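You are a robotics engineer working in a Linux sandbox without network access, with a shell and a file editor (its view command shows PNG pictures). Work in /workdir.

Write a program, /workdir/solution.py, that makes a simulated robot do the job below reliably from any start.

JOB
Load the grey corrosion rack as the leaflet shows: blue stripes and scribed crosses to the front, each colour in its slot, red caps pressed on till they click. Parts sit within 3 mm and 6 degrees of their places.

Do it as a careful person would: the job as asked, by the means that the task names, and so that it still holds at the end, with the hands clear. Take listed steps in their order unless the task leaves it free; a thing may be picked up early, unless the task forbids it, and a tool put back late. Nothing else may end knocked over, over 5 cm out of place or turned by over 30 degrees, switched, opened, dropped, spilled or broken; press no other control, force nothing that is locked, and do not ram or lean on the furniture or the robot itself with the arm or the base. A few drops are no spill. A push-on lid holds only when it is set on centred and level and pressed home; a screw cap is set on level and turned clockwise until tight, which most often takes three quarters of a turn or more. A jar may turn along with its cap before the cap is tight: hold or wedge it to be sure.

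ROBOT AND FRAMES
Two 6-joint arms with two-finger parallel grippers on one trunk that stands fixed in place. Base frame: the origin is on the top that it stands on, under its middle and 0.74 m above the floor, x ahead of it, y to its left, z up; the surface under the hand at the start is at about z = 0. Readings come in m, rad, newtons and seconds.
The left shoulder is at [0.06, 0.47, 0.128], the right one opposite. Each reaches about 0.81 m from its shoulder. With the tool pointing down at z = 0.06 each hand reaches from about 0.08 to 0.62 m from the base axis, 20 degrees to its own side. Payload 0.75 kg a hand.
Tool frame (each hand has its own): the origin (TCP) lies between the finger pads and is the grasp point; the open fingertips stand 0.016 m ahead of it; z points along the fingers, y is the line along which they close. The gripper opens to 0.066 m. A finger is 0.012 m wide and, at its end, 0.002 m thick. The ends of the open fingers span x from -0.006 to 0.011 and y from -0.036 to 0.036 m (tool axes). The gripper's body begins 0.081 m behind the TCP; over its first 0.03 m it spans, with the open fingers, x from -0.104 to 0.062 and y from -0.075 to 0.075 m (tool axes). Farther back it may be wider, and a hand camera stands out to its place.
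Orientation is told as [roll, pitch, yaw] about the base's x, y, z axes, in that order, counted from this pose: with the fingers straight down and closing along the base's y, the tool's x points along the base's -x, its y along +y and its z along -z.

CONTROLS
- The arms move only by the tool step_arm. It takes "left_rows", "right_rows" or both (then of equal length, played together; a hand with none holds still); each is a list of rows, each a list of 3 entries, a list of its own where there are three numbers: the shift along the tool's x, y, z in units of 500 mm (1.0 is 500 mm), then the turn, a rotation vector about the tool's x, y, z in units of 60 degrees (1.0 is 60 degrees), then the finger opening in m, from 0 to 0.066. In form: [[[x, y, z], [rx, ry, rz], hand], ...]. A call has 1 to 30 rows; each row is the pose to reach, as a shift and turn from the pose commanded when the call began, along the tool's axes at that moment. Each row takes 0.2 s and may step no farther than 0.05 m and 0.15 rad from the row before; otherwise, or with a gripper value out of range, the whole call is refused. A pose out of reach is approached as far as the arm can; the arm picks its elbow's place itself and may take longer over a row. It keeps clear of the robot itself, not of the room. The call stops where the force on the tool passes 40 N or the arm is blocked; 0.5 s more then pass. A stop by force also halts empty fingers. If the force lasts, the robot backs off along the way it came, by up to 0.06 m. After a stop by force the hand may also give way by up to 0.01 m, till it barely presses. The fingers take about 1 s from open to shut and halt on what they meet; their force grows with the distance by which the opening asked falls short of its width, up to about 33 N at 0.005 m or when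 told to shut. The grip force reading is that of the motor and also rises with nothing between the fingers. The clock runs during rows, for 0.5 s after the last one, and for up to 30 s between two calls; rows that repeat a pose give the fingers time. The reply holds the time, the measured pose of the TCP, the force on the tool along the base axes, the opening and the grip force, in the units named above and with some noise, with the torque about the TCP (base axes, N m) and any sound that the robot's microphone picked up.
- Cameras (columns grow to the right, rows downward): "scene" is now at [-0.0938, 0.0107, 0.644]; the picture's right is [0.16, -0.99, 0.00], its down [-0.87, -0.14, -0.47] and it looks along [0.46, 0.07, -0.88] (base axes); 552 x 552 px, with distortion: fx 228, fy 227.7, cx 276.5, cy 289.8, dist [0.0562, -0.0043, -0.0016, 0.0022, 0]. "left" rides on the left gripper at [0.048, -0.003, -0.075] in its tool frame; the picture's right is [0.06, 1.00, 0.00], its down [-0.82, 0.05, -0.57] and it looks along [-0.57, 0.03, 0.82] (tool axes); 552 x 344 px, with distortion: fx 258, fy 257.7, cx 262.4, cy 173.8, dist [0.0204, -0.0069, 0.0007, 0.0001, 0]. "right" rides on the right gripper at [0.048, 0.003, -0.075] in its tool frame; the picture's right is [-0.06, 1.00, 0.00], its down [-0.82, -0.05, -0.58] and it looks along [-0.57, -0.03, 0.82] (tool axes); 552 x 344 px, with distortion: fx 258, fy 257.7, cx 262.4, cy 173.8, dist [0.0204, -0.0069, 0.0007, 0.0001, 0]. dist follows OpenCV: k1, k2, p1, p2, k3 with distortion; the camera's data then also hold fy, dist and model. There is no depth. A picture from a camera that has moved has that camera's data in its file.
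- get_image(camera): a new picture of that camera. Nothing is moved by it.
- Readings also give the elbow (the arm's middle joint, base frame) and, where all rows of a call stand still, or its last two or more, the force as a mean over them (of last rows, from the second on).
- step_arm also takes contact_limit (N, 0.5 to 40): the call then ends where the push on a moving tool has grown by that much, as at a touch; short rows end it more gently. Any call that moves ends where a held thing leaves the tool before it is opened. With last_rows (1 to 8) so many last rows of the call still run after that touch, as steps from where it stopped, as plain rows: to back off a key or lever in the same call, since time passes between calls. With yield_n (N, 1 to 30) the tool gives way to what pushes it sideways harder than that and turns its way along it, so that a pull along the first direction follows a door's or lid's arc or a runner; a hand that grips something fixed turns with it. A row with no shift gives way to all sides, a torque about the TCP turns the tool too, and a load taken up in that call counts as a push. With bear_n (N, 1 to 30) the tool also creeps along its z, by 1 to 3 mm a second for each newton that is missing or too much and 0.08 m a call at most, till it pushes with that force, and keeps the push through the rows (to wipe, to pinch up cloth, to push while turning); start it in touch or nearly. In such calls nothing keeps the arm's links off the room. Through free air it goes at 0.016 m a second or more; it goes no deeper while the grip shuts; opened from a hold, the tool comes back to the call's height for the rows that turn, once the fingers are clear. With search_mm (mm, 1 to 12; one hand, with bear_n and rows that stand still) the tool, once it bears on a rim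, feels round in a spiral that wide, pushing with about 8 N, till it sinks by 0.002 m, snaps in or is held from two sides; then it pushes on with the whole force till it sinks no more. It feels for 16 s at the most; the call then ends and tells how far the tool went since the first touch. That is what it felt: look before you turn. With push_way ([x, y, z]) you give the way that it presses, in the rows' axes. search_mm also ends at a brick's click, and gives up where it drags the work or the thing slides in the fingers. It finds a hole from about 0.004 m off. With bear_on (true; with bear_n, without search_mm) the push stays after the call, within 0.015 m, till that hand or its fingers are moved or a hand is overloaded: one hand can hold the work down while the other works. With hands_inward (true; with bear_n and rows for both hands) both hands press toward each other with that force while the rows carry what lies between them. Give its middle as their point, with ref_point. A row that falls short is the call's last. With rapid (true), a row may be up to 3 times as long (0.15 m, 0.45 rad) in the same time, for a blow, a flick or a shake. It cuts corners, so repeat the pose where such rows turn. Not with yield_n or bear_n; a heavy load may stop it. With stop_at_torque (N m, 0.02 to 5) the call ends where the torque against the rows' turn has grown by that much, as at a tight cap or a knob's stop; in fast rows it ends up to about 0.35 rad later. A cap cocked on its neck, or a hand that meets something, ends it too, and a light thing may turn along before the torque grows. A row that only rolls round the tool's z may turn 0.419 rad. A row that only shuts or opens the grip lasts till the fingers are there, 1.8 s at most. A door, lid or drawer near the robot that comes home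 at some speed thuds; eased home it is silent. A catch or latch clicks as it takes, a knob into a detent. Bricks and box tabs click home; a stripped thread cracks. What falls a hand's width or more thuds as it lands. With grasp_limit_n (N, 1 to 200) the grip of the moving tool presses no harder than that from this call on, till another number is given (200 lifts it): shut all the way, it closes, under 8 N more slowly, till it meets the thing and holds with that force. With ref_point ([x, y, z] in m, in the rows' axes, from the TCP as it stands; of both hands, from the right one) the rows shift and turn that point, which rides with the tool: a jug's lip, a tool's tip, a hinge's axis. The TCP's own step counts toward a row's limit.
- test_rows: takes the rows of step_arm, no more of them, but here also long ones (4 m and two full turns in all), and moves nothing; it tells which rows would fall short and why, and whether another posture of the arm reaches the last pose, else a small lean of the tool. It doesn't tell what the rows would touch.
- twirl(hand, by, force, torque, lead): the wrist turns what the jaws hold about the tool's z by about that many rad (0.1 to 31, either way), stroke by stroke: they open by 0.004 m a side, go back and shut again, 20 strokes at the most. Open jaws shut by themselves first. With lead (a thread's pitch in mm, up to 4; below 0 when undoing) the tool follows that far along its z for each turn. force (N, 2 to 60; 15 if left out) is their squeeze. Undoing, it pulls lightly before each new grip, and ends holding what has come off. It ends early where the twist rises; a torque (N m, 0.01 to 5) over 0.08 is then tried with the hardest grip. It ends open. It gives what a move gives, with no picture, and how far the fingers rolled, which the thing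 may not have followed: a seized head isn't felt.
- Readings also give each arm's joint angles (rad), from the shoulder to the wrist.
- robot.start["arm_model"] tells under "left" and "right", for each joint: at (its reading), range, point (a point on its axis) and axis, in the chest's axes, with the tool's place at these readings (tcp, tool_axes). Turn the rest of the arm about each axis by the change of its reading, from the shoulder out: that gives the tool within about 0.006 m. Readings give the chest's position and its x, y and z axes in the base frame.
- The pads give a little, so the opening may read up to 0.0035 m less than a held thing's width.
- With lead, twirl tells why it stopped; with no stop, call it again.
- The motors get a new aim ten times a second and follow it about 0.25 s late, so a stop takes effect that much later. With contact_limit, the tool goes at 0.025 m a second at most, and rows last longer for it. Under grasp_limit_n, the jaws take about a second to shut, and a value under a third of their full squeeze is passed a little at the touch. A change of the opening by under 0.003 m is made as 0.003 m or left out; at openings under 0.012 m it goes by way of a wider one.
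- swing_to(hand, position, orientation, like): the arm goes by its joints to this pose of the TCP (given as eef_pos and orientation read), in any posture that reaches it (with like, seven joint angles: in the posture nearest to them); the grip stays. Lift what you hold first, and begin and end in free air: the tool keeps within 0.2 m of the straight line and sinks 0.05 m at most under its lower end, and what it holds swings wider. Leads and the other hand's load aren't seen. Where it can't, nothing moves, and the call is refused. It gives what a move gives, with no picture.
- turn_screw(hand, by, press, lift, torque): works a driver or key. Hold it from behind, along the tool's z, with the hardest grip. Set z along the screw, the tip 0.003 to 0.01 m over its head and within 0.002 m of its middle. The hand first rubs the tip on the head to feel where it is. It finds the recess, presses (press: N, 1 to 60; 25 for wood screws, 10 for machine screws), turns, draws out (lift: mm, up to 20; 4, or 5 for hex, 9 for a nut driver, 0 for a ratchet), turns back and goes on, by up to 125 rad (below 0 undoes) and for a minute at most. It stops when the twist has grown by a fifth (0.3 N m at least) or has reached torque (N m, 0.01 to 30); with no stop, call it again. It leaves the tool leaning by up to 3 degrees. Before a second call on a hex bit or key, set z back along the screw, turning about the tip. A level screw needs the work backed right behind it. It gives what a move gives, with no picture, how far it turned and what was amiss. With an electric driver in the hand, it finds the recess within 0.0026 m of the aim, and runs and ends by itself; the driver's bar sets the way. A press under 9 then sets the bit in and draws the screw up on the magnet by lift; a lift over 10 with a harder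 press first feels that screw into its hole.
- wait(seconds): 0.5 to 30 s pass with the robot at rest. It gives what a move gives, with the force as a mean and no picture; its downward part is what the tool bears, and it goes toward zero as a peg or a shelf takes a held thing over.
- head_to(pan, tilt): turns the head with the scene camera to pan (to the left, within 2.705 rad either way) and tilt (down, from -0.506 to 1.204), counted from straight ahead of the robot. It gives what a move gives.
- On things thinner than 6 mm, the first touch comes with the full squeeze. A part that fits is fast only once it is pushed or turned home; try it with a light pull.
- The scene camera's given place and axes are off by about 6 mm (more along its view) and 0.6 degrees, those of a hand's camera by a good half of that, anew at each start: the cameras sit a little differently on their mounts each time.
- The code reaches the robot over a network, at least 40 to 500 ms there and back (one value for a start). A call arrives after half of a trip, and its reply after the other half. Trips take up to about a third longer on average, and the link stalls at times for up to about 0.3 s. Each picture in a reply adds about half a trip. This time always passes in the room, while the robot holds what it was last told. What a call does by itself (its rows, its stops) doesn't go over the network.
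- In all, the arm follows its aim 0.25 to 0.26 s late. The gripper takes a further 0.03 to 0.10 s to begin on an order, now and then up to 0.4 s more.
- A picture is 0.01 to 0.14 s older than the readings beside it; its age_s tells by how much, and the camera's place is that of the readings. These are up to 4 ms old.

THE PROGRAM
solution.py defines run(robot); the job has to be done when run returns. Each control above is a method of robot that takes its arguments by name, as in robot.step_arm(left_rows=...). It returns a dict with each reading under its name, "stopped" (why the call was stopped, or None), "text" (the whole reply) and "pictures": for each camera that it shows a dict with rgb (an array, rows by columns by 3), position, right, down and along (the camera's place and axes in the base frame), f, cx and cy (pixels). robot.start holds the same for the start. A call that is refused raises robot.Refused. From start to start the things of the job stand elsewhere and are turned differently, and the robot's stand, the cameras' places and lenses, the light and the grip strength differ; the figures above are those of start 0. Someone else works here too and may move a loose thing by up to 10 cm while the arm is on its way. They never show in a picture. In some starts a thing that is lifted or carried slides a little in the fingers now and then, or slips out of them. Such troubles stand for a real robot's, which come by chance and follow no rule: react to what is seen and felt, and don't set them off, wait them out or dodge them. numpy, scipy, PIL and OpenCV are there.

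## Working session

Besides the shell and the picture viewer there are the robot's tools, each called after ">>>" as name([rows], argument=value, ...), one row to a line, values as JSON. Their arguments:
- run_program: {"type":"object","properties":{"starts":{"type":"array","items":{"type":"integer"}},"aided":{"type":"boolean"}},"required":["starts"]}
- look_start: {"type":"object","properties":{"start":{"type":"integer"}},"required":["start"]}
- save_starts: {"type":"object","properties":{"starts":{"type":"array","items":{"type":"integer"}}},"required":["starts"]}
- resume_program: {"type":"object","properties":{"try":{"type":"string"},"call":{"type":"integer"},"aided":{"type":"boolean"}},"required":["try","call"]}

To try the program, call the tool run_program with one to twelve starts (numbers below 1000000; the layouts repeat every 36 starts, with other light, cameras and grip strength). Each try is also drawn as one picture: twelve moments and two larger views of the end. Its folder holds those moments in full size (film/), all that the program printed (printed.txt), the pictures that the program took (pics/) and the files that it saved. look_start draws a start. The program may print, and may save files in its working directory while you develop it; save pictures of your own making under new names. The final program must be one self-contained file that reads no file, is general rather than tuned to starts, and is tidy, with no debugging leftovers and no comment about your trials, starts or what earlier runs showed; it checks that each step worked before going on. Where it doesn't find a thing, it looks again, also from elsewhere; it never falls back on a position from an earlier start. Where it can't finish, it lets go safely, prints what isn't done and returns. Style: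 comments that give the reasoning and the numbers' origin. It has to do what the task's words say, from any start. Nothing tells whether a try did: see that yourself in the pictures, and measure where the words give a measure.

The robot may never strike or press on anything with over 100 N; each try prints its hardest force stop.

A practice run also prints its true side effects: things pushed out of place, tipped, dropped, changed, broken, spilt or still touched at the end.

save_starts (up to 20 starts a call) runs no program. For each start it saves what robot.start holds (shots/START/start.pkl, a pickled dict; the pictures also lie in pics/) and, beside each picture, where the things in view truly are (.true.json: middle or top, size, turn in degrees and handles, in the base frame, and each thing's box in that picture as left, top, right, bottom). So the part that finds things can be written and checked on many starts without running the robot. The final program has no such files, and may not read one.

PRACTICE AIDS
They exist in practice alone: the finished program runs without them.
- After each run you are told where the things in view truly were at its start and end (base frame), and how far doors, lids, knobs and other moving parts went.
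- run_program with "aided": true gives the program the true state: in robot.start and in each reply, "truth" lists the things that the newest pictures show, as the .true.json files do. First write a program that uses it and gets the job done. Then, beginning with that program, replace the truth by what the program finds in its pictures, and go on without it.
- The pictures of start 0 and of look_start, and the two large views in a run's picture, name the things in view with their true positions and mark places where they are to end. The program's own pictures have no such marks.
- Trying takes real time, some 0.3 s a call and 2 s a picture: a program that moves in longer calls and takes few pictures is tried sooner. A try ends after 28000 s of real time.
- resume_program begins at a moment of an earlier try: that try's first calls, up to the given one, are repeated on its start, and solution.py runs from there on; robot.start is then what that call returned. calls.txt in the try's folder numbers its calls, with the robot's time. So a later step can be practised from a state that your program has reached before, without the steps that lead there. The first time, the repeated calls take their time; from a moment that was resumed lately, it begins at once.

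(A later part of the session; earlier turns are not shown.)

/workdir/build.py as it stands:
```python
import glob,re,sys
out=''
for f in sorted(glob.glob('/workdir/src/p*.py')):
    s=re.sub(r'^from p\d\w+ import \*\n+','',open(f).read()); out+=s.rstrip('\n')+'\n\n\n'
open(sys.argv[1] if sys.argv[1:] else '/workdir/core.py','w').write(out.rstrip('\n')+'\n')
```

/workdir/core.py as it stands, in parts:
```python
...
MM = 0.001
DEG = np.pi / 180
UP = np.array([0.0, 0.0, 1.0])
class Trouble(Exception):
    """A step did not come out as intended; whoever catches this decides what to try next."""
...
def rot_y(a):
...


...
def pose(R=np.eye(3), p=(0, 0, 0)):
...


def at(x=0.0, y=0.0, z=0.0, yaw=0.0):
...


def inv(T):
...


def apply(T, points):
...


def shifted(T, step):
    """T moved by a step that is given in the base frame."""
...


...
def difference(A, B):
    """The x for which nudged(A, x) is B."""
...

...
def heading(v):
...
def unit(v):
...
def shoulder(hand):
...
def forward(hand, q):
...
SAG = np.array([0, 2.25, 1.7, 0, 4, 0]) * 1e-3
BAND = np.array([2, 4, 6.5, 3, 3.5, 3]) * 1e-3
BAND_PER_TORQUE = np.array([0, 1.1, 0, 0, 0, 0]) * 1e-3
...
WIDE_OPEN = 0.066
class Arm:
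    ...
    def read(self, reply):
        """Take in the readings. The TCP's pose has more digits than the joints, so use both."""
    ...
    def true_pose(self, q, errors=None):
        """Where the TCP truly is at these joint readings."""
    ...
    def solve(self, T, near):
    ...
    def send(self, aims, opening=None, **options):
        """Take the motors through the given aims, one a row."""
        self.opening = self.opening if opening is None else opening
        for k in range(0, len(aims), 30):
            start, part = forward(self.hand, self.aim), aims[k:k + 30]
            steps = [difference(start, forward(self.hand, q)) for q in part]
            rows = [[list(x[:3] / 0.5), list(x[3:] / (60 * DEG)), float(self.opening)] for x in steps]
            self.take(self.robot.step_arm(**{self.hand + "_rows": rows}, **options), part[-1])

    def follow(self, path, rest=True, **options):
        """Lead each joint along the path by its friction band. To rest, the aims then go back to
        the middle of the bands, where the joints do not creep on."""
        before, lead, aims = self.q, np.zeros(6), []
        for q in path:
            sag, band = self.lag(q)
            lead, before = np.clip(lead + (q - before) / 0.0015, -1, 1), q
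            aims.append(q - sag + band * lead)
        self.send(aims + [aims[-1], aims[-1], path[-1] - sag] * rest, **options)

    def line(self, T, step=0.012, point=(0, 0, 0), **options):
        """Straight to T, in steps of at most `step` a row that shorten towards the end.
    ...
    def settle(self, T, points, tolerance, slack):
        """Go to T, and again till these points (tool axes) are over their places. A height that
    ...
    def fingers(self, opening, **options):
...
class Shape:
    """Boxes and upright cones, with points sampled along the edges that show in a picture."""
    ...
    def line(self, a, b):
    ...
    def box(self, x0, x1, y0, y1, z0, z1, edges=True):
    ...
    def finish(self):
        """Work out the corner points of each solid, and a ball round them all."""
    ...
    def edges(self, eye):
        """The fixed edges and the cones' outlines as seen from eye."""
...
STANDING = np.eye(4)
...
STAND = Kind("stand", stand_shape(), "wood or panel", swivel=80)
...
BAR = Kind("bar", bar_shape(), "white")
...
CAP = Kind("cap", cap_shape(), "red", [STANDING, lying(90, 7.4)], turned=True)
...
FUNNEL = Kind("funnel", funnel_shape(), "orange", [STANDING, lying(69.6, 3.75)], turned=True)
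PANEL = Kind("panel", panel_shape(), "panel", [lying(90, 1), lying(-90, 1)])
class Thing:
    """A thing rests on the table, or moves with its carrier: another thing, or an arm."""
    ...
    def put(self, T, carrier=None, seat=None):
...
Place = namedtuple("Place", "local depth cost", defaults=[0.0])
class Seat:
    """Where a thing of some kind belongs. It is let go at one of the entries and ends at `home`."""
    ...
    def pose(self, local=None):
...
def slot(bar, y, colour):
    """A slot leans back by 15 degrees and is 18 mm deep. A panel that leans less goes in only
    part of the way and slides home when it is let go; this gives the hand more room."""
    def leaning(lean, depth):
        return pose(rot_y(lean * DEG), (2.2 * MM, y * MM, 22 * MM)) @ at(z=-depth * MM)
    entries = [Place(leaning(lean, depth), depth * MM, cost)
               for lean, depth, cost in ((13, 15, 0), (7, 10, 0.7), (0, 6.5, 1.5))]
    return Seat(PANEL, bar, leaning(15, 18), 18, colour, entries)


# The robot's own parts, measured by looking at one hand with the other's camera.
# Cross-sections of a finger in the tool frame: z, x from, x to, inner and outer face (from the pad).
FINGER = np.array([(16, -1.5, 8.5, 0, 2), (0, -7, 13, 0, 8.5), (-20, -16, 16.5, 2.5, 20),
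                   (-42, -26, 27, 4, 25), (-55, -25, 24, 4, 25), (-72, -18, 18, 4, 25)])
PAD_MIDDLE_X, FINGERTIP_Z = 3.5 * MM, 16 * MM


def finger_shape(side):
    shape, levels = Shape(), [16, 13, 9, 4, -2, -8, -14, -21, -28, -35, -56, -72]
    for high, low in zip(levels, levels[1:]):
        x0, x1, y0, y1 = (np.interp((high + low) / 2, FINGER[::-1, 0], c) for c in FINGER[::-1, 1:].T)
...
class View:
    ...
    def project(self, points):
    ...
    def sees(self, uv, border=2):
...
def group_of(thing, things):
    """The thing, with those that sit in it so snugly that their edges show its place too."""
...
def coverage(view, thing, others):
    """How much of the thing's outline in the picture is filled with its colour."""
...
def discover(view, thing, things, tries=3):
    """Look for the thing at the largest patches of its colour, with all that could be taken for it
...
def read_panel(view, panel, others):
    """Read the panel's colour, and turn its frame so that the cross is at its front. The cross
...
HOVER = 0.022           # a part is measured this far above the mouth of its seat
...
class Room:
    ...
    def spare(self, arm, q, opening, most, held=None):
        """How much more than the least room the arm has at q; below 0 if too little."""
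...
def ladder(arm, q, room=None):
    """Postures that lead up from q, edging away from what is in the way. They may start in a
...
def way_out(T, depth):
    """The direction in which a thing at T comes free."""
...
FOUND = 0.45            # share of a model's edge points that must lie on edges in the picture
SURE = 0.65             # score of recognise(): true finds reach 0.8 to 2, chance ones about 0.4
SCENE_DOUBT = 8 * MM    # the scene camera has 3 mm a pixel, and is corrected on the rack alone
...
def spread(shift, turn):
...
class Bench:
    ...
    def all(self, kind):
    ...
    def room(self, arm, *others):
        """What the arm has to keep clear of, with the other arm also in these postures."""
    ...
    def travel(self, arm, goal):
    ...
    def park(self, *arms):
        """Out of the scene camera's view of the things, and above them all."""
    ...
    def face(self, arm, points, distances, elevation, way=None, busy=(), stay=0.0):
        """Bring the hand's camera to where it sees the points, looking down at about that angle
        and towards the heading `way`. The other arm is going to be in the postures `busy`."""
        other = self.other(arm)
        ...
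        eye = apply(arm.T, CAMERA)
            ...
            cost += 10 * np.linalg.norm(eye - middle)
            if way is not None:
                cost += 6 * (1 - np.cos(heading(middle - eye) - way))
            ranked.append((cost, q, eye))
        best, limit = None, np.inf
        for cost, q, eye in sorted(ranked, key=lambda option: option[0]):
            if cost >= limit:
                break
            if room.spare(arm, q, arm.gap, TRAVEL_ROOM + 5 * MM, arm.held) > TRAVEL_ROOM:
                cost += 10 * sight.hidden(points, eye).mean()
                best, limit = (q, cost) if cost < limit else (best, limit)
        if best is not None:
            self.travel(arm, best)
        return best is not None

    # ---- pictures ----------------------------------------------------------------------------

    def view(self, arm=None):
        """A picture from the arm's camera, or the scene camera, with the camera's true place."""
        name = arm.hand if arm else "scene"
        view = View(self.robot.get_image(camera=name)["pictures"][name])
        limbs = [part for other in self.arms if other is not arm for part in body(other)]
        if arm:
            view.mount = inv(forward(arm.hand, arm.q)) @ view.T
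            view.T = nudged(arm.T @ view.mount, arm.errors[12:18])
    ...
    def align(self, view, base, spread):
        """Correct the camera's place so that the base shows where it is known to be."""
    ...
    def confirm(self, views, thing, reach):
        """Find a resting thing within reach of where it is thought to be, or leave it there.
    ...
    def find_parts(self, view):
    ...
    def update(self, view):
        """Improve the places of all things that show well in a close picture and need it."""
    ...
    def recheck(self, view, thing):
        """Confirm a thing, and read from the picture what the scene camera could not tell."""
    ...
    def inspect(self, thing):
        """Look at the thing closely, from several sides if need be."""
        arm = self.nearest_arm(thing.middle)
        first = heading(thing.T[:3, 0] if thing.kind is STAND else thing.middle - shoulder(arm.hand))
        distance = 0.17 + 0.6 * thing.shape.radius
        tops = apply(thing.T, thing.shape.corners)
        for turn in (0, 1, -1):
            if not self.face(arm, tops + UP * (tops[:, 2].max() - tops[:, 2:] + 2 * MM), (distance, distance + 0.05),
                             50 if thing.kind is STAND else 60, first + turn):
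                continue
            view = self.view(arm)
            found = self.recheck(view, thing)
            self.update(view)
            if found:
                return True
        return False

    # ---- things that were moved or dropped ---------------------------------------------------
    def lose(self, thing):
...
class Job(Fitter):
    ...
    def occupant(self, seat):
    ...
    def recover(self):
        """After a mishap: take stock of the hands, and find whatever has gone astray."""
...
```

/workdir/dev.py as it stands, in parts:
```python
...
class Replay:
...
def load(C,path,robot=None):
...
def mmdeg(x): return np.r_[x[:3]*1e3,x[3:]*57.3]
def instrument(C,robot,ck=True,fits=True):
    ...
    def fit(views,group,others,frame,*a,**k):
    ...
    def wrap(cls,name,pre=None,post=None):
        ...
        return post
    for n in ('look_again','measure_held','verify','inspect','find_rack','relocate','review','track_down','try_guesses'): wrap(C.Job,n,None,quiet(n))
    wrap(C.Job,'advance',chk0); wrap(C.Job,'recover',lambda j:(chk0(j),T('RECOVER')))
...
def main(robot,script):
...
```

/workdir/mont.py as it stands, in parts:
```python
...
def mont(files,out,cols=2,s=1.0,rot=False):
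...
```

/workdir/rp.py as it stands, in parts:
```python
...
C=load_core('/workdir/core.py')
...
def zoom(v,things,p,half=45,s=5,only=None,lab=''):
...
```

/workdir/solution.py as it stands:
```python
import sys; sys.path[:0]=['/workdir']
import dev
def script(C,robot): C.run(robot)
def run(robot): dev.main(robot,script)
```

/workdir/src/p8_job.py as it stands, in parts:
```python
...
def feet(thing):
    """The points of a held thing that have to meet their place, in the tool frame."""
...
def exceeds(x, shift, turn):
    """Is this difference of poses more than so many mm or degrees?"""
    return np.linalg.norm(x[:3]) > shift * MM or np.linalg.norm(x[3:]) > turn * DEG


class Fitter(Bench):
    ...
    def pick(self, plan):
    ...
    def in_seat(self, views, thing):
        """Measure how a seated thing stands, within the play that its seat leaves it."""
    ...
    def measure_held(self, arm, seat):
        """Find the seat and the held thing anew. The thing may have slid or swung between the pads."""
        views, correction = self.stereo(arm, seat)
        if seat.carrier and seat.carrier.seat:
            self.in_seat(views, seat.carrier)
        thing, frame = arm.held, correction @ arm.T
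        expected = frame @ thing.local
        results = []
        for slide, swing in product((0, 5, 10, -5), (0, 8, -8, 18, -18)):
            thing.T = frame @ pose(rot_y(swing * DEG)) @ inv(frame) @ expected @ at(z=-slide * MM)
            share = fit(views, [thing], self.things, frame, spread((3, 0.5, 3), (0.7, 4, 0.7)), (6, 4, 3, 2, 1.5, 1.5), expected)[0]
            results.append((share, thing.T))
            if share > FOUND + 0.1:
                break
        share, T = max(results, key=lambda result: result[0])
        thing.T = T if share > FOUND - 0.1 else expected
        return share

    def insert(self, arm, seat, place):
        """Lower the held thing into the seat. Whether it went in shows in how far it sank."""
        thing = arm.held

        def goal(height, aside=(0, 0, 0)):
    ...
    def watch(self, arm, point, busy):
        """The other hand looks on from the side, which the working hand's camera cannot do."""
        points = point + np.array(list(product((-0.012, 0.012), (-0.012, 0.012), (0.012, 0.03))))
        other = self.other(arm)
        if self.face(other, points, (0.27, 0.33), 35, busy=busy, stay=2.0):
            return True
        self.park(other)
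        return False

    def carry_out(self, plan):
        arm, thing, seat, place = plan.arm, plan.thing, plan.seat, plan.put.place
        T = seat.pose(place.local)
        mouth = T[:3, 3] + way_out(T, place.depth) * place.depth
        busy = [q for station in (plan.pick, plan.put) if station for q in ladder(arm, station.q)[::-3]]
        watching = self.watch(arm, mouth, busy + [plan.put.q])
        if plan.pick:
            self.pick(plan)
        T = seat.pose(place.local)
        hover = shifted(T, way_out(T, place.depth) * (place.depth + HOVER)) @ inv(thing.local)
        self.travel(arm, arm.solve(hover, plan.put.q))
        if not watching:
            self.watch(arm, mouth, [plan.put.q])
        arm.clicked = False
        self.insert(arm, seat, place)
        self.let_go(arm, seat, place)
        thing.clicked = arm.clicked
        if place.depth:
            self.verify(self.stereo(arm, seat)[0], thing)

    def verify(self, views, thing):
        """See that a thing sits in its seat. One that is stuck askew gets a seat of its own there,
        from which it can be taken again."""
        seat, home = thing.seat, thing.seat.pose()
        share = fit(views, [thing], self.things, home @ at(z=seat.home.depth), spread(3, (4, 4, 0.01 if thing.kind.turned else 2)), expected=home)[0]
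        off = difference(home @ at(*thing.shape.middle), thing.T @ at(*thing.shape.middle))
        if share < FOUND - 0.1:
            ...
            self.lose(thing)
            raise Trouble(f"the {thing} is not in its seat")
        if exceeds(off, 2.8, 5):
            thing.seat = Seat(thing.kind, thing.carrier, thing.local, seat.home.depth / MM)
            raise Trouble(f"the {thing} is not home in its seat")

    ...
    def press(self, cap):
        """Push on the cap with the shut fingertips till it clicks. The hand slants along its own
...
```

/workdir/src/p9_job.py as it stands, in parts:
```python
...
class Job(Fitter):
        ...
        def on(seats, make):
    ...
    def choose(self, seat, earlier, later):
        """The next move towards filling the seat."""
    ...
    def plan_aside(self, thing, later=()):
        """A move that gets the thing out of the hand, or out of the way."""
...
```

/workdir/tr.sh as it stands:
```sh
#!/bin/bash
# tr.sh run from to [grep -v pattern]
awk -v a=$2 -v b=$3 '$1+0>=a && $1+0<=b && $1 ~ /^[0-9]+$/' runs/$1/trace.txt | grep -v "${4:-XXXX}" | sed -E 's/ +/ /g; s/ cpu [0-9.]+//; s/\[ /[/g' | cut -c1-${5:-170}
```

```bash
cd /workdir && python pa.py <<'E'
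@@ 2
        self.read(robot.start)
====
        self.trim = np.zeros((2, 6))        # what this arm's sag and bands differ by from the above
        self.read(robot.start)
@@ 2
        return SAG * torque + extra, BAND + BAND_PER_TORQUE * np.abs(torque)
====
        return self.trim + [SAG * torque + extra, BAND + BAND_PER_TORQUE * np.abs(torque)]
@@ 2
        """Take the motors through the given aims, one a row."""
        self.opening = self.opening if opening is None else opening
====
        """Take the motors through the given aims. A row may go 0.05 m and 0.15 rad."""
        def rows_between(a, b):
            if not exceeds(difference(forward(self.hand, a), forward(self.hand, b)), 48, 8.3):
                return [b]
            return rows_between(a, (a + b) / 2) + rows_between((a + b) / 2, b)

        aims = [q for pair in zip([self.aim] + aims, aims) for q in rows_between(*pair)]
        self.opening = self.opening if opening is None else opening
@@ 2
        self.send(aims + [aims[-1], aims[-1], path[-1] - sag] * rest, **options)
====
        self.send(aims + [aims[-1], aims[-1], path[-1] - sag] * rest)
        if learn:
            miss = np.clip(self.q - path[-1], -0.006, 0.006)
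            self.trim = np.clip(self.trim + 0.2 * miss * [np.abs(lead), -lead], [-1.5 * BAND, -0.5 * BAND], 1.5 * BAND)
@@ 2
    def follow(self, path, rest=True, **options):
        """Lead each joint along the path by its friction band. To rest, the aims then go back to
        the middle of the bands, where the joints do not creep on."""
====
    def follow(self, path, rest=True, learn=False):
        """Lead each joint along the path by its friction band. To rest, the aims then go back to
        the middle of the bands, where the joints do not creep on. What a move through free air
        misses by can serve to trim sag and bands."""
@@ 2
            self.line(shifted(T, UP * rise), point=np.mean(points, 0))
====
            self.line(shifted(T, UP * rise), point=np.mean(points, 0), learn=True)
@@ 2
            # A row may go 0.05 m and 0.15 rad; the lead over friction takes up some of that.
====
            # The lead over friction takes up some of the way that a row may go.
@@ 1
def yaw_of(T):
====
def exceeds(x, shift, turn):
    """Is this difference of poses more than so many mm or degrees?"""
    return np.linalg.norm(x[:3]) > shift * MM or np.linalg.norm(x[3:]) > turn * DEG


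def yaw_of(T):
@@ 8
def exceeds(x, shift, turn):
...
class Fitter(Bench):
====
@@ 3
    return Shape().box(-1, 1, -25, 25, 0, 75)
====
    """The cross on the front is two lines, 2 mm wide, about a point 45 mm up."""
    shape = Shape().box(-1, 1, -25, 25, 0, 75)
    for way, edge in product((1, -1), (1.4, -1.4)):
        shape.line((-1, -15 * way, 30 + edge), (-1, 15 * way, 60 + edge))
    return shape
@@ 3
        self.clicked = False
        self.failures = []          # arms and grasps with which a move of it went wrong
====
        self.askew = False          # in its seat, but not home
        self.clicked = False
        self.failures = []          # arm, grasp and seat of each move of it that went wrong
@@ 3
        self.carrier, self.seat = carrier, seat
====
        self.carrier, self.seat, self.askew = carrier, seat, False
@@ 3
    """A slot leans back by 15 degrees and is 18 mm deep. A panel that leans less goes in only
...
# The robot's own parts
====
    """A panel rests 17 mm deep in its slot and leans back by 21 degrees. One that leans less goes
    in only part of the way and slides home when it is let go; this gives the hand more room."""
    def leaning(lean, depth):
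        return pose(rot_y(lean * DEG), (2.2 * MM, y * MM, 22 * MM)) @ at(z=-depth * MM)
    entries = [Place(leaning(lean, depth), depth * MM, cost)
               for lean, depth, cost in ((17, 15, 0), (9, 9, 0.7), (0, 5.2, 1.5))]
    return Seat(PANEL, bar, leaning(21.3, 16.9), 16.9, colour, entries)


@@ 6
        grasp = grasp._replace(cost=grasp.cost + sum(
            2.0 for a, local in thing.failures if a is arm and np.allclose(local, grasp.local, atol=0.05)))
====
        grasp = grasp._replace(cost=grasp.cost + 2.0 * sum(
            a is arm and s is seat and np.allclose(local, grasp.local, atol=0.05) for a, local, s in thing.failures))
@@ 7
    def face(self, arm, points, distances, elevation, way=None, busy=(), stay=0.0):
        """Bring the hand's camera to where it sees the points, looking down at about that angle
        and towards the heading `way`. The other arm is going to be in the postures `busy`."""
====
    def face(self, arm, points, distances, elevation, ways=(), busy=(), stay=0.0):
        """Bring the hand's camera to where it sees the points, looking down at about that angle
        and towards one of these headings. The other arm is going to be in the postures `busy`."""
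@@ 7
            if way is not None:
                cost += 6 * (1 - np.cos(heading(middle - eye) - way))
====
            cost += 6 * min([1 - np.cos(heading(middle - eye) - way) for way in ways], default=0)
@@ 7
        panels = [t for t in group_of(thing, self.things) if t.kind is PANEL]
...
    def nearest_arm(self, point):
====
        for panel in [t for t in group_of(thing, self.things) if t.kind is PANEL]:
            if panel.colour == "panel" or not panel.seat:
                panel.doubt = thing.doubt if read_panel(view, panel, self.things) else 3 * MM
        return thing.doubt < 3 * MM

@@ 7
    def inspect(self, thing):
...
    # ---- things that were moved or dropped
====
    def close_views(self, thing):
        """Close pictures of the thing from several sides, as many as are asked for."""
        arm = self.nearest_arm(thing.middle)
        upright = thing.kind is STAND or thing.kind is PANEL and thing.seat
        first = heading(thing.T[:3, 0] if upright else thing.middle - shoulder(arm.hand))
        distance = 0.17 + 0.6 * thing.shape.radius
        if not arm.held and arm.gap < WIDE_OPEN - 5 * MM and self.room(arm).spare(arm, arm.q, WIDE_OPEN, 1 * MM) > 0:
            arm.fingers(WIDE_OPEN)
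        for turn in (0, 0.7, -0.7):
            tops = apply(thing.T, thing.shape.corners)
            tops[:, 2] = tops[:, 2].max() + 2 * MM
            if self.face(arm, tops, (distance, distance + 0.05), 48 if upright else 60, [first + turn]):
                yield self.view(arm)

    def spot_nearby(self, view, thing):
        """A loose thing that is not where it was thought to be may still be in the picture."""
        before, middle = (thing.T, thing.carrier), thing.middle
        for score, T, carrier in discover(view, thing, self.things):
            thing.put(T, carrier)
            if score > SURE and np.linalg.norm(thing.middle - middle) < 0.15:
                thing.doubt = SCENE_DOUBT
                return
        thing.put(*before)

    def inspect(self, thing):
        """Look at the thing closely till its place is known well."""
        subject = thing.carrier if thing.kind is PANEL and thing.seat else thing
        for view in self.close_views(thing):
            if self.recheck(view, subject) and thing.doubt < 3 * MM:
                self.update(view)
                return True
            if thing.kind in (CAP, FUNNEL) and not thing.seat:
                self.spot_nearby(view, thing)
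        return False

@@ 7
        self.find_parts(view)
        self.floor = 0.0
====
        self.find_parts(view)
        # The scene camera can put a funnel 0.1 m off, so the hands keep high till that is settled.
        for funnel in self.all(FUNNEL):
            if funnel not in self.lost and not self.inspect(funnel):
                self.lose(funnel)
        self.floor = 0.0
@@ 8
    def stereo(self, arm, seat):
...
    def let_go(self, arm, seat, place):
====
    def tie(self, views, seat):
        """Correct the pictures' cameras on what the seat stands on; returns the first one's change."""
        base, own = seat.carrier, views[0].T
        while base and base.carrier:
            base = base.carrier
        if base:
            if not (self.confirm(views, base, 0) or self.confirm(views, base, 0.03)):
                self.lose(base)
                raise Trouble(f"the {base} is not where it was")
            for view in views:
                self.align(view, base, spread(0.7, 0.15))
        return views[0].T @ inv(own)

    def stereo(self, arm, seat):
        """Pictures from the working hand and the watching one."""
        views = [self.view(arm), self.view(self.other(arm))]
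        return views, self.tie(views, seat)

    def measure_held(self, arm, seat, slides):
        """Find the seat and the held thing anew. The thing may have slid (by about so many mm) or
        swung between the pads, but that has to show clearly. Returns whether it has."""
        views, correction = self.stereo(arm, seat)
        if seat.carrier and seat.carrier.seat:
            self.in_seat(views, seat.carrier)
        thing, frame = arm.held, correction @ arm.T
        expected = frame @ thing.local
        results = [(FOUND - 0.1, False, expected)]
        for k, (slide, swing) in enumerate([(0, 0)] + list(product((0, *slides), (0, 8, -8, 18, -18)))):
            thing.T = frame @ pose(rot_y(swing * DEG)) @ inv(frame) @ expected @ at(z=-slide * MM)
            share = fit(views, [thing], self.things, frame, spread((3, 0.5, 3), (0.7, 4, 0.7)),
                        (6, 4, 3, 2, 1.5, 1.5)[2 * (k == 0):], expected)[0]
            moved = exceeds(difference(expected, thing.T), 4, 5)
            results.append((share - 0.08 * moved, moved, thing.T))
            share, moved, thing.T = max(results, key=lambda result: result[0])
            if k > 0 and share > FOUND + 0.1 and not moved:
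                break
        return moved

    def insert(self, arm, seat, place):
        """Lower the held thing into the seat. Whether it went in shows in how far it sank."""
        thing, depth = arm.held, place.depth

        def goal(height, aside=(0, 0, 0)):
            T = seat.pose(place.local)
            return shifted(T, way_out(T, depth) * height + aside) @ inv(thing.local)

        def height():
            T = seat.pose(place.local)
            return (thing.T[:3, 3] - T[:3, 3]) @ way_out(T, depth)

        planned = goal(0)
        tolerance = {FUNNEL: 1.2, CAP: 0.5}.get(thing.kind, 0.7) * MM if depth else 2 * MM
        # Aiming 9 mm into the mouth presses with about 10 N if the thing sits on the rim instead.
        probe = max(depth - 9 * MM, -2 * MM)
        entered = depth - min(0.55 * depth, 4 * MM) if depth else 3 * MM
        asides = [(0, 0), (0, 0), (0, 1), (0, -1), (1, 0), (-1, 0)]
        for aside in np.c_[asides, np.zeros(len(asides))] * 1.3 * MM:
            self.measure_held(arm, seat, (5, 10, -5))
            if exceeds(difference(planned, goal(0)), 8, 7):
                raise Trouble(f"the {thing} has slid in the fingers")
            middle = feet(thing).mean(0)
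            arm.settle(goal(depth + 5.5 * MM, aside), feet(thing), tolerance, 2.5 * MM)
            arm.line(goal(probe, aside), 3 * MM, middle)
            if height() < entered:
                if probe > 0:
                    arm.line(goal(0, aside), 5 * MM, middle)
                held = thing.local
                if height() < max(3 * MM, 0.25 * depth) and not self.measure_held(arm, seat, (-5, -10)):
                    thing.local = held
                    return
            T = seat.pose(place.local)
            arm.line(shifted(arm.T, way_out(T, depth) * (depth + 10 * MM - min(height(), depth))), 5 * MM)
        raise Trouble(f"the {thing} does not go into its seat")

@@ 8
    def watch(self, arm, point, busy):
...
    # ---- pressing a cap home
====
    def watch(self, arm, point, busy, ways):
        """The other hand looks on from the side, which the working hand's camera cannot do."""
        points = point + np.array(list(product((-0.012, 0.012), (-0.012, 0.012), (0.012, 0.03))))
        other = self.other(arm)
        if self.face(other, points, (0.25, 0.31), 35, ways, busy, stay=1.5):
            return True
        self.park(other)
        return False

    def carry_out(self, plan):
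        arm, thing, seat, place = plan.arm, plan.thing, plan.seat, plan.put.place
        T = seat.pose(place.local)
        mouth = T[:3, 3] + way_out(T, place.depth) * place.depth
        busy = [q for station in (plan.pick, plan.put) if station for q in ladder(arm, station.q)[::-3]]
        across = heading(arm.true_pose(plan.put.q)[:3, 1])
        ways = [heading(T[:3, 0])] if thing.kind is PANEL else [across, across + np.pi]
        watching = self.watch(arm, mouth, busy + [plan.put.q], ways)
        if plan.pick:
            self.pick(plan)
        T = seat.pose(place.local)
        hover = shifted(T, way_out(T, place.depth) * (place.depth + HOVER)) @ inv(thing.local)
        self.travel(arm, arm.solve(hover, plan.put.q))
        if not watching:
            self.watch(arm, mouth, [plan.put.q], ways)
        arm.clicked = False
        self.insert(arm, seat, place)
        released = inv(seat.pose()) @ thing.T
        self.let_go(arm, seat, place)
        thing.clicked = arm.clicked
        if place.depth:
            self.verify(thing, self.stereo(arm, seat)[0], released)

    def sits(self, views, thing, guesses):
        """Measure a thing in its seat, starting from each of these poses relative to its home.
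        Returns the share of edges found, whether it is askew, and its pose."""
        home, results = thing.seat.pose(), []
        turn = {BAR: (1, 0.5, 1), PANEL: (3, 4, 2)}.get(thing.kind, (4, 4, 0.01))
        for guess in guesses:
            thing.T = start = home @ guess
            share = fit(views, [thing], self.things, start @ at(z=thing.seat.home.depth), spread(2.5, turn))[0]
            if max(coverage(view, thing, self.things) for view in views) < 0.25:
                share = 0.0
            # The job allows 3 mm and 6 degrees; the measurement is good to about a fifth of that.
            askew = exceeds(difference(home @ at(*thing.shape.middle), thing.T @ at(*thing.shape.middle)), 2.6, 5)
            results.append((share - 0.08 * askew, askew, thing.T))
        thing.T = home
        return max(results, key=lambda result: result[0])

    def verify(self, thing, views, released=STANDING):
        """See that a thing is home in its seat; in doubt, look again from other sides."""
        results, closer = [], self.close_views(thing)
        while views[0]:
            results.append(self.sits(views, thing, [STANDING, released]))
            share, askew, _ = results[-1]
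            if share > FOUND and not askew:
                return
            if sum(share > FOUND and askew for share, askew, _ in results) > 1:
                break
            views = [next(closer, None)]
            if views[0]:
                self.tie(views, thing.seat)
        share, askew, T = max(results, key=lambda result: result[0])
        if share < FOUND - 0.15:
            self.lose(thing)
            raise Trouble(f"the {thing} is not in its seat")
        if askew:
            thing.T, thing.askew = T, True
            raise Trouble(f"the {thing} is not home in its seat")

@@ 8
        self.watch(arm, top() - UP * 0.03, ladder(arm, q)[::-3] + [q])
====
        self.watch(arm, top() - UP * 0.03, ladder(arm, q)[::-3] + [q], heading(R[:, 1]) + np.array([0, np.pi]))
@@ 9
        return bool(thing) and thing.colour == seat.colour and (thing.clicked or thing.kind is not CAP)
====
        return (bool(thing) and thing.colour == seat.colour and not thing.askew
                and (thing.clicked or thing.kind is not CAP))
@@ 9
        for thing in [self.rack] + [self.stand if t.kind is PANEL and t.seat in self.sources else t for t in free]:
====
        free = [t for t in free if t.seat is seat] or free
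        for thing in [self.rack] + [self.stand] * (seat.kind is PANEL and self.stand in self.things) + free:
@@ 9
        if thing and thing.colour == seat.colour:
            return self.press(thing)
        plan = self.plan_aside(thing) if thing else self.choose(seat, earlier, later)
====
        if thing and thing.kind is CAP and not thing.askew:
            return self.press(thing)
        if thing and thing.colour != seat.colour and not any(arm.held for arm in self.arms):
            plan = self.plan_aside(thing)
        else:
            plan = self.choose(seat, earlier, later)
@@ 9
            plan.thing.failures.append((plan.arm, plan.grasp.local))
====
            plan.thing.failures.append((plan.arm, plan.grasp.local, plan.seat))
@@ dev.py
    for n in ('look_again',
====
    def si(r,t,job,v,th,*a): T(f'   sits {th} {r[0]:.2f} askew {r[1]}',mmdeg(C.difference(th.T@C.at(*th.shape.middle),r[2]@C.at(*th.shape.middle))))
    wrap(C.Job,'sits',None,si)
    for n in ('look_again',
E
sed -n '/def choose/,/def plan_aside/p' src/p9_job.py | head -12; grep -n "place.depth" src/p8_job.py | head -3
```

```text
    def choose(self, seat, earlier, later):
        """The next move towards filling the seat."""
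        free = [t for t in self.all(seat.kind) if t.seat not in earlier and not any(o.carrier is t for o in self.things)]
        free = [t for t in free if t.seat is seat] or free
        for thing in [self.rack] + [self.stand] * (seat.kind is PANEL and self.stand in self.things) + free:
            if thing.doubt > 2 * MM and not isinstance(thing.carrier, Arm) and not self.inspect(thing):
                self.lose(thing)
                raise Trouble(f"the {thing} is not where it was")
        free = [t for t in free if t.colour == seat.colour]
        held = [arm.held for arm in self.arms if arm.held]
        best, limit = None, HARDEST
        for thing in held or free:
44:        out = way_out(thing.T, station.place.depth) * (station.place.depth + HOVER)
107:        thing, depth = arm.held, place.depth
146:        if place.depth:
```

```bash
cd /workdir && python pa.py <<'E'
@@ 7
            if panel.colour == "panel" or not panel.seat:
                panel.doubt = thing.doubt if read_panel(view, panel, self.things) else 3 * MM
====
            known = panel.seat and panel.colour != "panel"
            panel.doubt = thing.doubt if known or read_panel(view, panel, self.things) else 3 * MM
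@@ 8
                held = thing.local
                if height() < max(3 * MM, 0.25 * depth) and not self.measure_held(arm, seat, (-5, -10)):
                    thing.local = held
                    return
====
                # A thing that sat on the rim may have been pushed up between the pads instead.
                if height() < max(3 * MM, 0.25 * depth) and (
                        not self.measure_held(arm, seat, (-5, -10))
                        or not exceeds(difference(seat.pose(place.local), thing.T), 3.5, 10)):
                    return
@@ 9
                self.lose(thing)
                raise Trouble(f"the {thing} is not where it was")
====
                self.lose(thing.carrier if thing.seat in self.sources else thing)
                raise Trouble(f"the {thing} is not where it was")
E
cat > res.py <<'E'
"""python res.py run call : writes a solution.py that resumes from the checkpoint at that call; python res.py : plain dev wrapper"""
import sys,glob
H="import sys; sys.path[:0]=['/workdir']\nimport dev\n"; F="def run(robot): dev.main(robot,script)\n"
if len(sys.argv)==1: s="def script(C,robot): C.run(robot)\n"
else:
    cks=sorted(int(f[-8:-4]) for f in glob.glob(f'runs/{sys.argv[1]}/ck*.pkl')); n=max(c for c in cks if c<=int(sys.argv[2]))
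    import os; base=int(open(f'runs/{sys.argv[1]}/base.txt').read()) if os.path.exists(f'runs/{sys.argv[1]}/base.txt') else 0
    print('resume at call',n+base); s=f"def script(C,robot): dev.resume(C,robot,'/workdir/runs/{sys.argv[1]}/ck{n:04d}.pkl',{n+base})\n"
open('solution.py','w').write(H+s+F)
E
cat >> dev.py <<'E'
def resume(C,robot,path,base):
    open('base.txt','w').write(str(base))
    j,a=load(C,path,robot); fresh=C.Job(robot)
    for k,v in vars(fresh).items(): vars(j).setdefault(k,v)
    for arm,f in zip(j.arms,fresh.arms):
        for k,v in vars(f).items(): vars(arm).setdefault(k,v)
    for t in j.things+j.missing:
        for k,v in vars(C.Thing(t.kind,t.local)).items(): vars(t).setdefault(k,v)
        t.failures=[]
    for k in [k for k in j.seats if k[1] in C.ROWS and not any(j.occupant(s) for s in j.seats[k])]: del j.seats[k]
    j.attempts.clear()
    if j.lost: j.recover()
    j.finish() if hasattr(j,'finish') else (j.load(),j.park())
E
python res.py 017_start0 411; ls runs/017_start0/ck*
```

```text
resume at call 411
runs/017_start0/ck0051.pkl
runs/017_start0/ck0086.pkl
runs/017_start0/ck0146.pkl
runs/017_start0/ck0147.pkl
runs/017_start0/ck0176.pkl
runs/017_start0/ck0200.pkl
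runs/017_start0/ck0213.pkl
runs/017_start0/ck0238.pkl
runs/017_start0/ck0253.pkl
runs/017_start0/ck0267.pkl
runs/017_start0/ck0290.pkl
runs/017_start0/ck0317.pkl
runs/017_start0/ck0329.pkl
runs/017_start0/ck0330.pkl
runs/017_start0/ck0343.pkl
runs/017_start0/ck0366.pkl
runs/017_start0/ck0390.pkl
runs/017_start0/ck0411.pkl
runs/017_start0/ck0417.pkl
runs/017_start0/ck0422.pkl
runs/017_start0/ck0445.pkl
runs/017_start0/ck0449.pkl
runs/017_start0/ck0454.pkl
runs/017_start0/ck0517.pkl
runs/017_start0/ck0518.pkl
runs/017_start0/ck0563.pkl
runs/017_start0/ck0564.pkl
runs/017_start0/ck0581.pkl
runs/017_start0/ck0588.pkl
runs/017_start0/ck0610.pkl
runs/017_start0/ck0671.pkl
runs/017_start0/ck0672.pkl
runs/017_start0/ck0711.pkl
runs/017_start0/ck0712.pkl
runs/017_start0/ck0725.pkl
runs/017_start0/ck0726.pkl
runs/017_start0/ck0731.pkl
runs/017_start0/ck0732.pkl
runs/017_start0/ck0753.pkl
runs/017_start0/ck0754.pkl
runs/017_start0/ck0775.pkl
runs/017_start0/ck0776.pkl
runs/017_start0/ck0833.pkl
runs/017_start0/ck0834.pkl
runs/017_start0/ck0855.pkl
runs/017_start0/ck0856.pkl
runs/017_start0/ck0877.pkl
runs/017_start0/ck0878.pkl
runs/017_start0/ck0932.pkl
runs/017_start0/ck0933.pkl
runs/017_start0/ck0945.pkl
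runs/017_start0/ck0946.pkl
runs/017_start0/ck0958.pkl
runs/017_start0/ck0959.pkl
runs/017_start0/ck0962.pkl
runs/017_start0/ck0963.pkl
runs/017_start0/ck0964.pkl
runs/017_start0/ck0965.pkl
runs/017_start0/ck0966.pkl
runs/017_start0/ck0967.pkl
runs/017_start0/ck0968.pkl
runs/017_start0/ck0969.pkl
runs/017_start0/ck0970.pkl
runs/017_start0/ck0971.pkl
runs/017_start0/ck0972.pkl
runs/017_start0/ck0973.pkl
runs/017_start0/ck0974.pkl
runs/017_start0/ck0975.pkl
runs/017_start0/ck0976.pkl
runs/017_start0/ck0977.pkl
runs/017_start0/ck0978.pkl
runs/017_start0/ck0979.pkl
runs/017_start0/ck0980.pkl
runs/017_start0/ck0981.pkl
runs/017_start0/ck0982.pkl
```

```bash
cd /workdir && cat >> rp.py <<'E'
def at_view(run,ck,call):
    """job from checkpoint ck with the arms as read at picture `call`, and that view"""
    r=Replay(f'runs/{run}',call-1); j,a=load(C,f'runs/{run}/ck{ck:04d}.pkl',r); sys.modules['core']=C
    rep=[e[2] for e in r.L[:call] if isinstance(e[2],dict) and 'left_eef_pos' in e[2]][-1]
    for arm in j.arms: arm.read(rep)
    cam=r.L[call][1]['camera']; return j,j.view(next((a for a in j.arms if a.hand==cam),None))
E
python - <<'E'
import sys; sys.path.insert(0,'/workdir')
from rp import *
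j,v=at_view('017_start0',422,413); j.confirm([v],j.stand,0.003); ims=[]
for p in j.all(C.PANEL)[1:]:
    s=j.in_seat([v],p); print(p,round(s,2),end='; ')
    if len(ims)<6: ims.append(zoom(v,j.things,p.middle,36,6,[p]))
mont([ims[0],ims[1],ims[5]],'v/a.png',3,1)
E
```

```text
black panel 0.73; yellow panel 0.72; yellow panel 0.75; red panel 0.63; red panel 0.68; green panel 0.78; green panel 0.67; 
```

View /workdir/v/a.png

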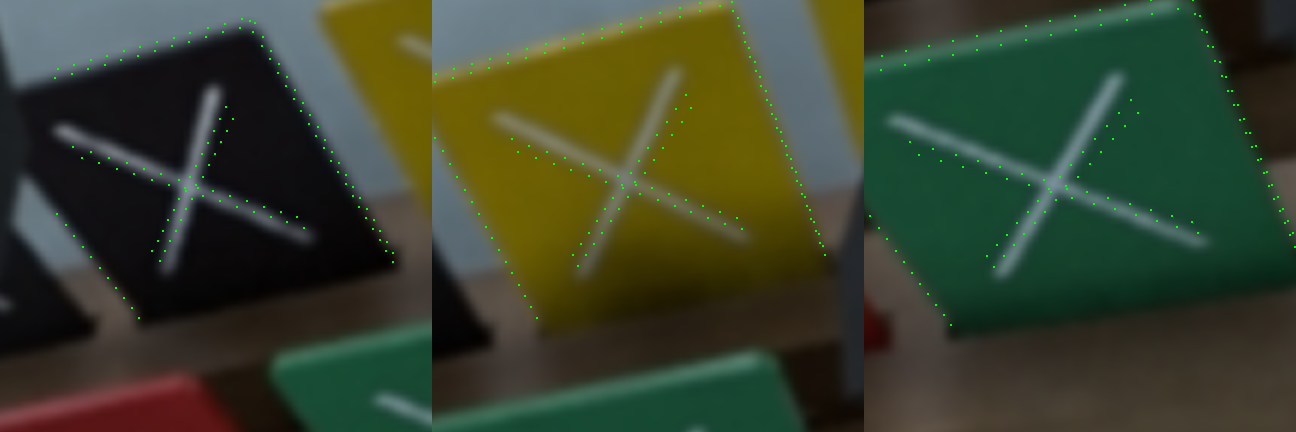

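```bash
cd /workdir && python - <<'E'
import sys; sys.path.insert(0,'/workdir')
from rp import *
from scipy.optimize import least_squares
plain=C.Shape().box(-1,1,-25,25,0,75).finish()
for ck,call in ((422,413),(422,422),(422,415)):
  j,v=at_view('017_start0',ck,call); j.confirm([v],j.stand,0.003)
  for p in j.all(C.PANEL): p.shape=plain
  j.confirm([v],j.stand,0.003)
  for p in j.all(C.PANEL):
    if p.colour not in('green','red','black'): continue
    j.in_seat([v],p)
    y,z=np.meshgrid(np.arange(-21,21.1,.25),np.arange(26,71,.25)); P=C.apply(p.T,np.c_[-1+0*y.ravel(),y.ravel(),z.ravel()]*1e-3); uv=v.project(P)
    if v.sees(uv).mean()<.98 or abs(C.unit(v.eye-p.middle)@p.T[:3,0])<.45: continue
    b=cv2.remap(v.rgb[...,2],uv.reshape(*y.shape,2).astype(np.float32),None,cv2.INTER_CUBIC)
    def f(x):
        zc,yc,a,L,w,A,B=x; m=0
        for s in (1,-1):
            u=(y-yc)*np.sin(a)*s+(z-zc)*np.cos(a); n=(y-yc)*np.cos(a)*s-(z-zc)*np.sin(a)
            m=np.maximum(m,np.exp(-n**2/2/w**2)/(1+np.exp((abs(u)-L)/.7)))
        return (A*m+B-b).ravel()
    r=least_squares(f,[46,0,.65,24,1.2,80,30]).x; print(call,p,f'z {r[0]:.1f} y {r[1]:.1f} ang {r[2]*57.3:.1f} L {r[3]:.1f} w {r[4]:.2f} A {r[5]:.0f} B {r[6]:.0f}')
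E
```

```text
413 red panel z 46.5 y 0.0 ang 36.2 L 23.8 w 1.21 A 91 B 21
413 green panel z 46.6 y 0.1 ang 36.1 L 23.7 w 1.04 A 78 B 48
```

```bash
cd /workdir && python pa.py <<'E'
@@ 3
    """The cross on the front is two lines, 2 mm wide, about a point 45 mm up."""
...
    return shape
====
    """The cross on the front is 28 mm wide and 38 mm high; each of its lines has two edges."""
    shape = Shape().box(-1, 1, -25, 25, 0, 75)
    for way, edge in product((1, -1), (1.3, -1.3)):
        shape.line((-1, edge - 14 * way, 27.3), (-1, edge + 14 * way, 65.7))
@@ 5
    """Read the panel's colour, and turn its frame so that the cross is at its front. The cross
    spans 36 mm about a point 45 mm up; it is the only thing on a panel that has much blue in it."""
====
    """Read the panel's colour, and turn its frame so that the cross is at its front. The cross
    is the only thing on a panel that has much blue in it."""
@@ 5
    cross = [(x, s * d, 45 + d) for s, d in product((1, -1), range(-14, 15, 2))]
====
    cross = [(x, 0.73 * s * d, 46.5 + d) for s, d in product((1, -1), range(-16, 17, 2))]
E
```

```text
(no output)
```

>>> resume_program(try="017_start0", call=411)

```text
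start 0: the program ran to its end; ended at 1235 s after 201 calls; force stops 0; side effects: none; picture: runs/018_start0/film.png
truly, at the start (base frame, m): slotted bar middle [0.429, 0.463, 0.011], turned -95.0 degrees; slotted bar middle [0.513, 0.424, 0.011], turned -92.0 degrees; scribed panel middle [0.277, 0.519, 0.051], turned -68.0 degrees; scribed panel middle [0.218, 0.496, 0.051], turned -68.0 degrees; scribed panel middle [0.322, 0.408, 0.051], turned -68.0 degrees; scribed panel middle [0.262, 0.384, 0.051], turned -68.0 degrees; scribed panel middle [0.344, 0.352, 0.051], turned -68.0 degrees; scribed panel middle [0.284, 0.328, 0.051], turned -68.0 degrees; scribed panel middle [0.299, 0.464, 0.051], turned -68.0 degrees; scribed panel middle [0.24, 0.44, 0.051], turned -68.0 degrees; rod sample middle [0.163, -0.244, 0.057], turned -95.0 degrees; measuring tube middle [0.328, -0.185, 0.06], turned -95.0 degrees; fog funnel middle [0.218, -0.155, 0.046], turned 176.0 degrees; rod sample middle [0.159, -0.294, 0.057], turned -95.0 degrees; measuring tube middle [0.32, -0.28, 0.06], turned -95.0 degrees; fog funnel middle [0.475, -0.324, 0.036], turned -47.0 degrees
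truly, at the end (base frame, m): slotted bar middle [0.287, 0.095, 0.034], turned -91.0 degrees; slotted bar middle [0.352, 0.094, 0.034], turned -91.0 degrees; scribed panel middle [0.297, 0.185, 0.064], turned -91.0 degrees; scribed panel middle [0.296, 0.125, 0.064], turned -91.0 degrees; scribed panel middle [0.295, 0.064, 0.064], turned -91.0 degrees; scribed panel middle [0.295, 0.005, 0.064], turned -91.0 degrees; scribed panel middle [0.363, 0.183, 0.064], turned -91.0 degrees; scribed panel middle [0.362, 0.123, 0.064], turned -91.0 degrees; scribed panel middle [0.361, 0.063, 0.064], turned -91.0 degrees; scribed panel middle [0.36, 0.003, 0.064], turned -91.0 degrees; rod sample middle [0.428, 0.058, 0.07], turned -133.0 degrees; measuring tube middle [0.43, 0.205, 0.073], turned -90.0 degrees; fog funnel middle [0.43, 0.205, 0.121], turned -142.0 degrees; rod sample middle [0.429, 0.127, 0.07], turned -166.0 degrees; measuring tube middle [0.427, -0.02, 0.073], turned -76.0 degrees; fog funnel middle [0.427, -0.02, 0.12], turned -16.0 degrees
panel: the black panel has slid in the fingers x1
```

```bash
cd /workdir && ls runs/018_start0 runs/018_start0/film | head -40 | tr '\n' ' '; ./tr.sh 018_start0 0 999 'fit \|line\|fingers' 120 | grep -v "choose\|look_again\|verify" | head -70
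```

```text
runs/018_start0: base.txt calls.txt ck0000.pkl ck0028.pkl ck0056.pkl ck0078.pkl ck0098.pkl ck0121.pkl ck0146.pkl ck0167.pkl ck0184.pkl ck0185.pkl core_used.py film film.png log.pkl ov pics printed.txt solution.py trace.txt  runs/018_start0/film: 00_0s.png 01_42s.png 02_95s.png 03_144s.png 04_207s.png 05_290s.png 06_449s.png 07_617s.png 08_761s.png 09_892s.png 10_1101s.png 11_1235s.png  3 846 inspect stand -> True
 5 850 inspect black panel -> True
 5 850 MOVE left red panel [233. 441. 14.] -> [343. 5. 29.] cost 1.7 (g0.1 pick 0.1 put 1.5) slant 10 cam low open 28 de
 16 877 measure_held -> False
 23 889 measure_held -> False
 28 897 sits red panel 0.85 askew False [0.1 -0.8 0.2 -0.1 -0.4 0.1]
 28 897 MOVE left black panel [293. 464. 15.] -> [343. 65. 29.] cost 0.8 (g0.0 pick 0.1 put 0.7) slant 0 cam high open 2
 38 919 measure_held -> False
 45 933 measure_held -> False
 51 944 measure_held -> False
 56 951 sits black panel 0.77 askew False [-0.5 -0.8 0.3 0.3 0.3 0.1]
 56 951 MOVE left green panel [276. 332. 14.] -> [344. 125. 29.] cost 0.8 (g0.0 pick 0.0 put 0.7) slant 0 cam high open 
 67 974 measure_held -> False
 73 985 measure_held -> False
 78 992 sits green panel 0.82 askew False [0.3 -0.4 -0.1 -0.2 -0. -0.3]
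 78 992 MOVE left yellow panel [338. 353. 14.] -> [345. 185. 29.] cost 1.6 (g0.0 pick 0.0 put 1.5) slant 0 cam high open
 89 1014 measure_held -> False
 93 1021 measure_held -> False
 98 1028 sits yellow panel 0.80 askew False [-0.5 -0.6 -0.3 -0.1 0.4 0.1]
 98 1028 MOVE left green panel [255. 386. 14.] -> [275. 6. 30.] cost 0.2 (g0.1 pick 0.1 put 0.1) slant 10 cam low open 2
 109 1052 measure_held -> False
 116 1064 measure_held -> False
 121 1072 sits green panel 0.70 askew False [0.4 0.5 0.4 0.2 -0.3 0.7]
 121 1072 MOVE left yellow panel [315. 409. 15.] -> [278. 65. 29.] cost 0.1 (g0.0 pick 0.0 put 0.0) slant 0 cam high ope
 133 1099 measure_held -> False
 141 1114 measure_held -> False
 146 1122 sits yellow panel 0.71 askew False [0.4 0.2 0.3 -0.1 0. 1.1]
 146 1122 MOVE left red panel [209. 499. 15.] -> [278. 125. 28.] cost 0.9 (g0.7 pick 0.3 put 0.0) slant 20 cam high open
 156 1142 measure_held -> False
 162 1154 measure_held -> False
 167 1161 sits red panel 0.73 askew False [0.5 0.6 -0.4 0.2 -0.2 0. ]
 167 1161 MOVE left black panel [271. 518. 15.] -> [279. 185. 29.] cost 0.6 (g0.5 pick 0.1 put 0.0) slant 10 cam high op
 178 1184 measure_held -> False
 184 1196 measure_held -> True
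 184 1196 RECOVER
 185 1200 MOVE left black panel [287. 188. 54.] -> [279. 185. 29.] cost 0.4 (g0.0 pick 0.0 put 0.4) slant 2 cam high ope
 189 1205 measure_held -> False
 194 1214 measure_held -> False
 199 1222 sits black panel 0.78 askew False [0.4 0.2 -0.1 1. -0.7 0.3]
 201 1235 done real 612 {'step_arm': [137.0, 493.0, 1235.0], 'get_image': [64.0, 95.0, 0.0]}
```

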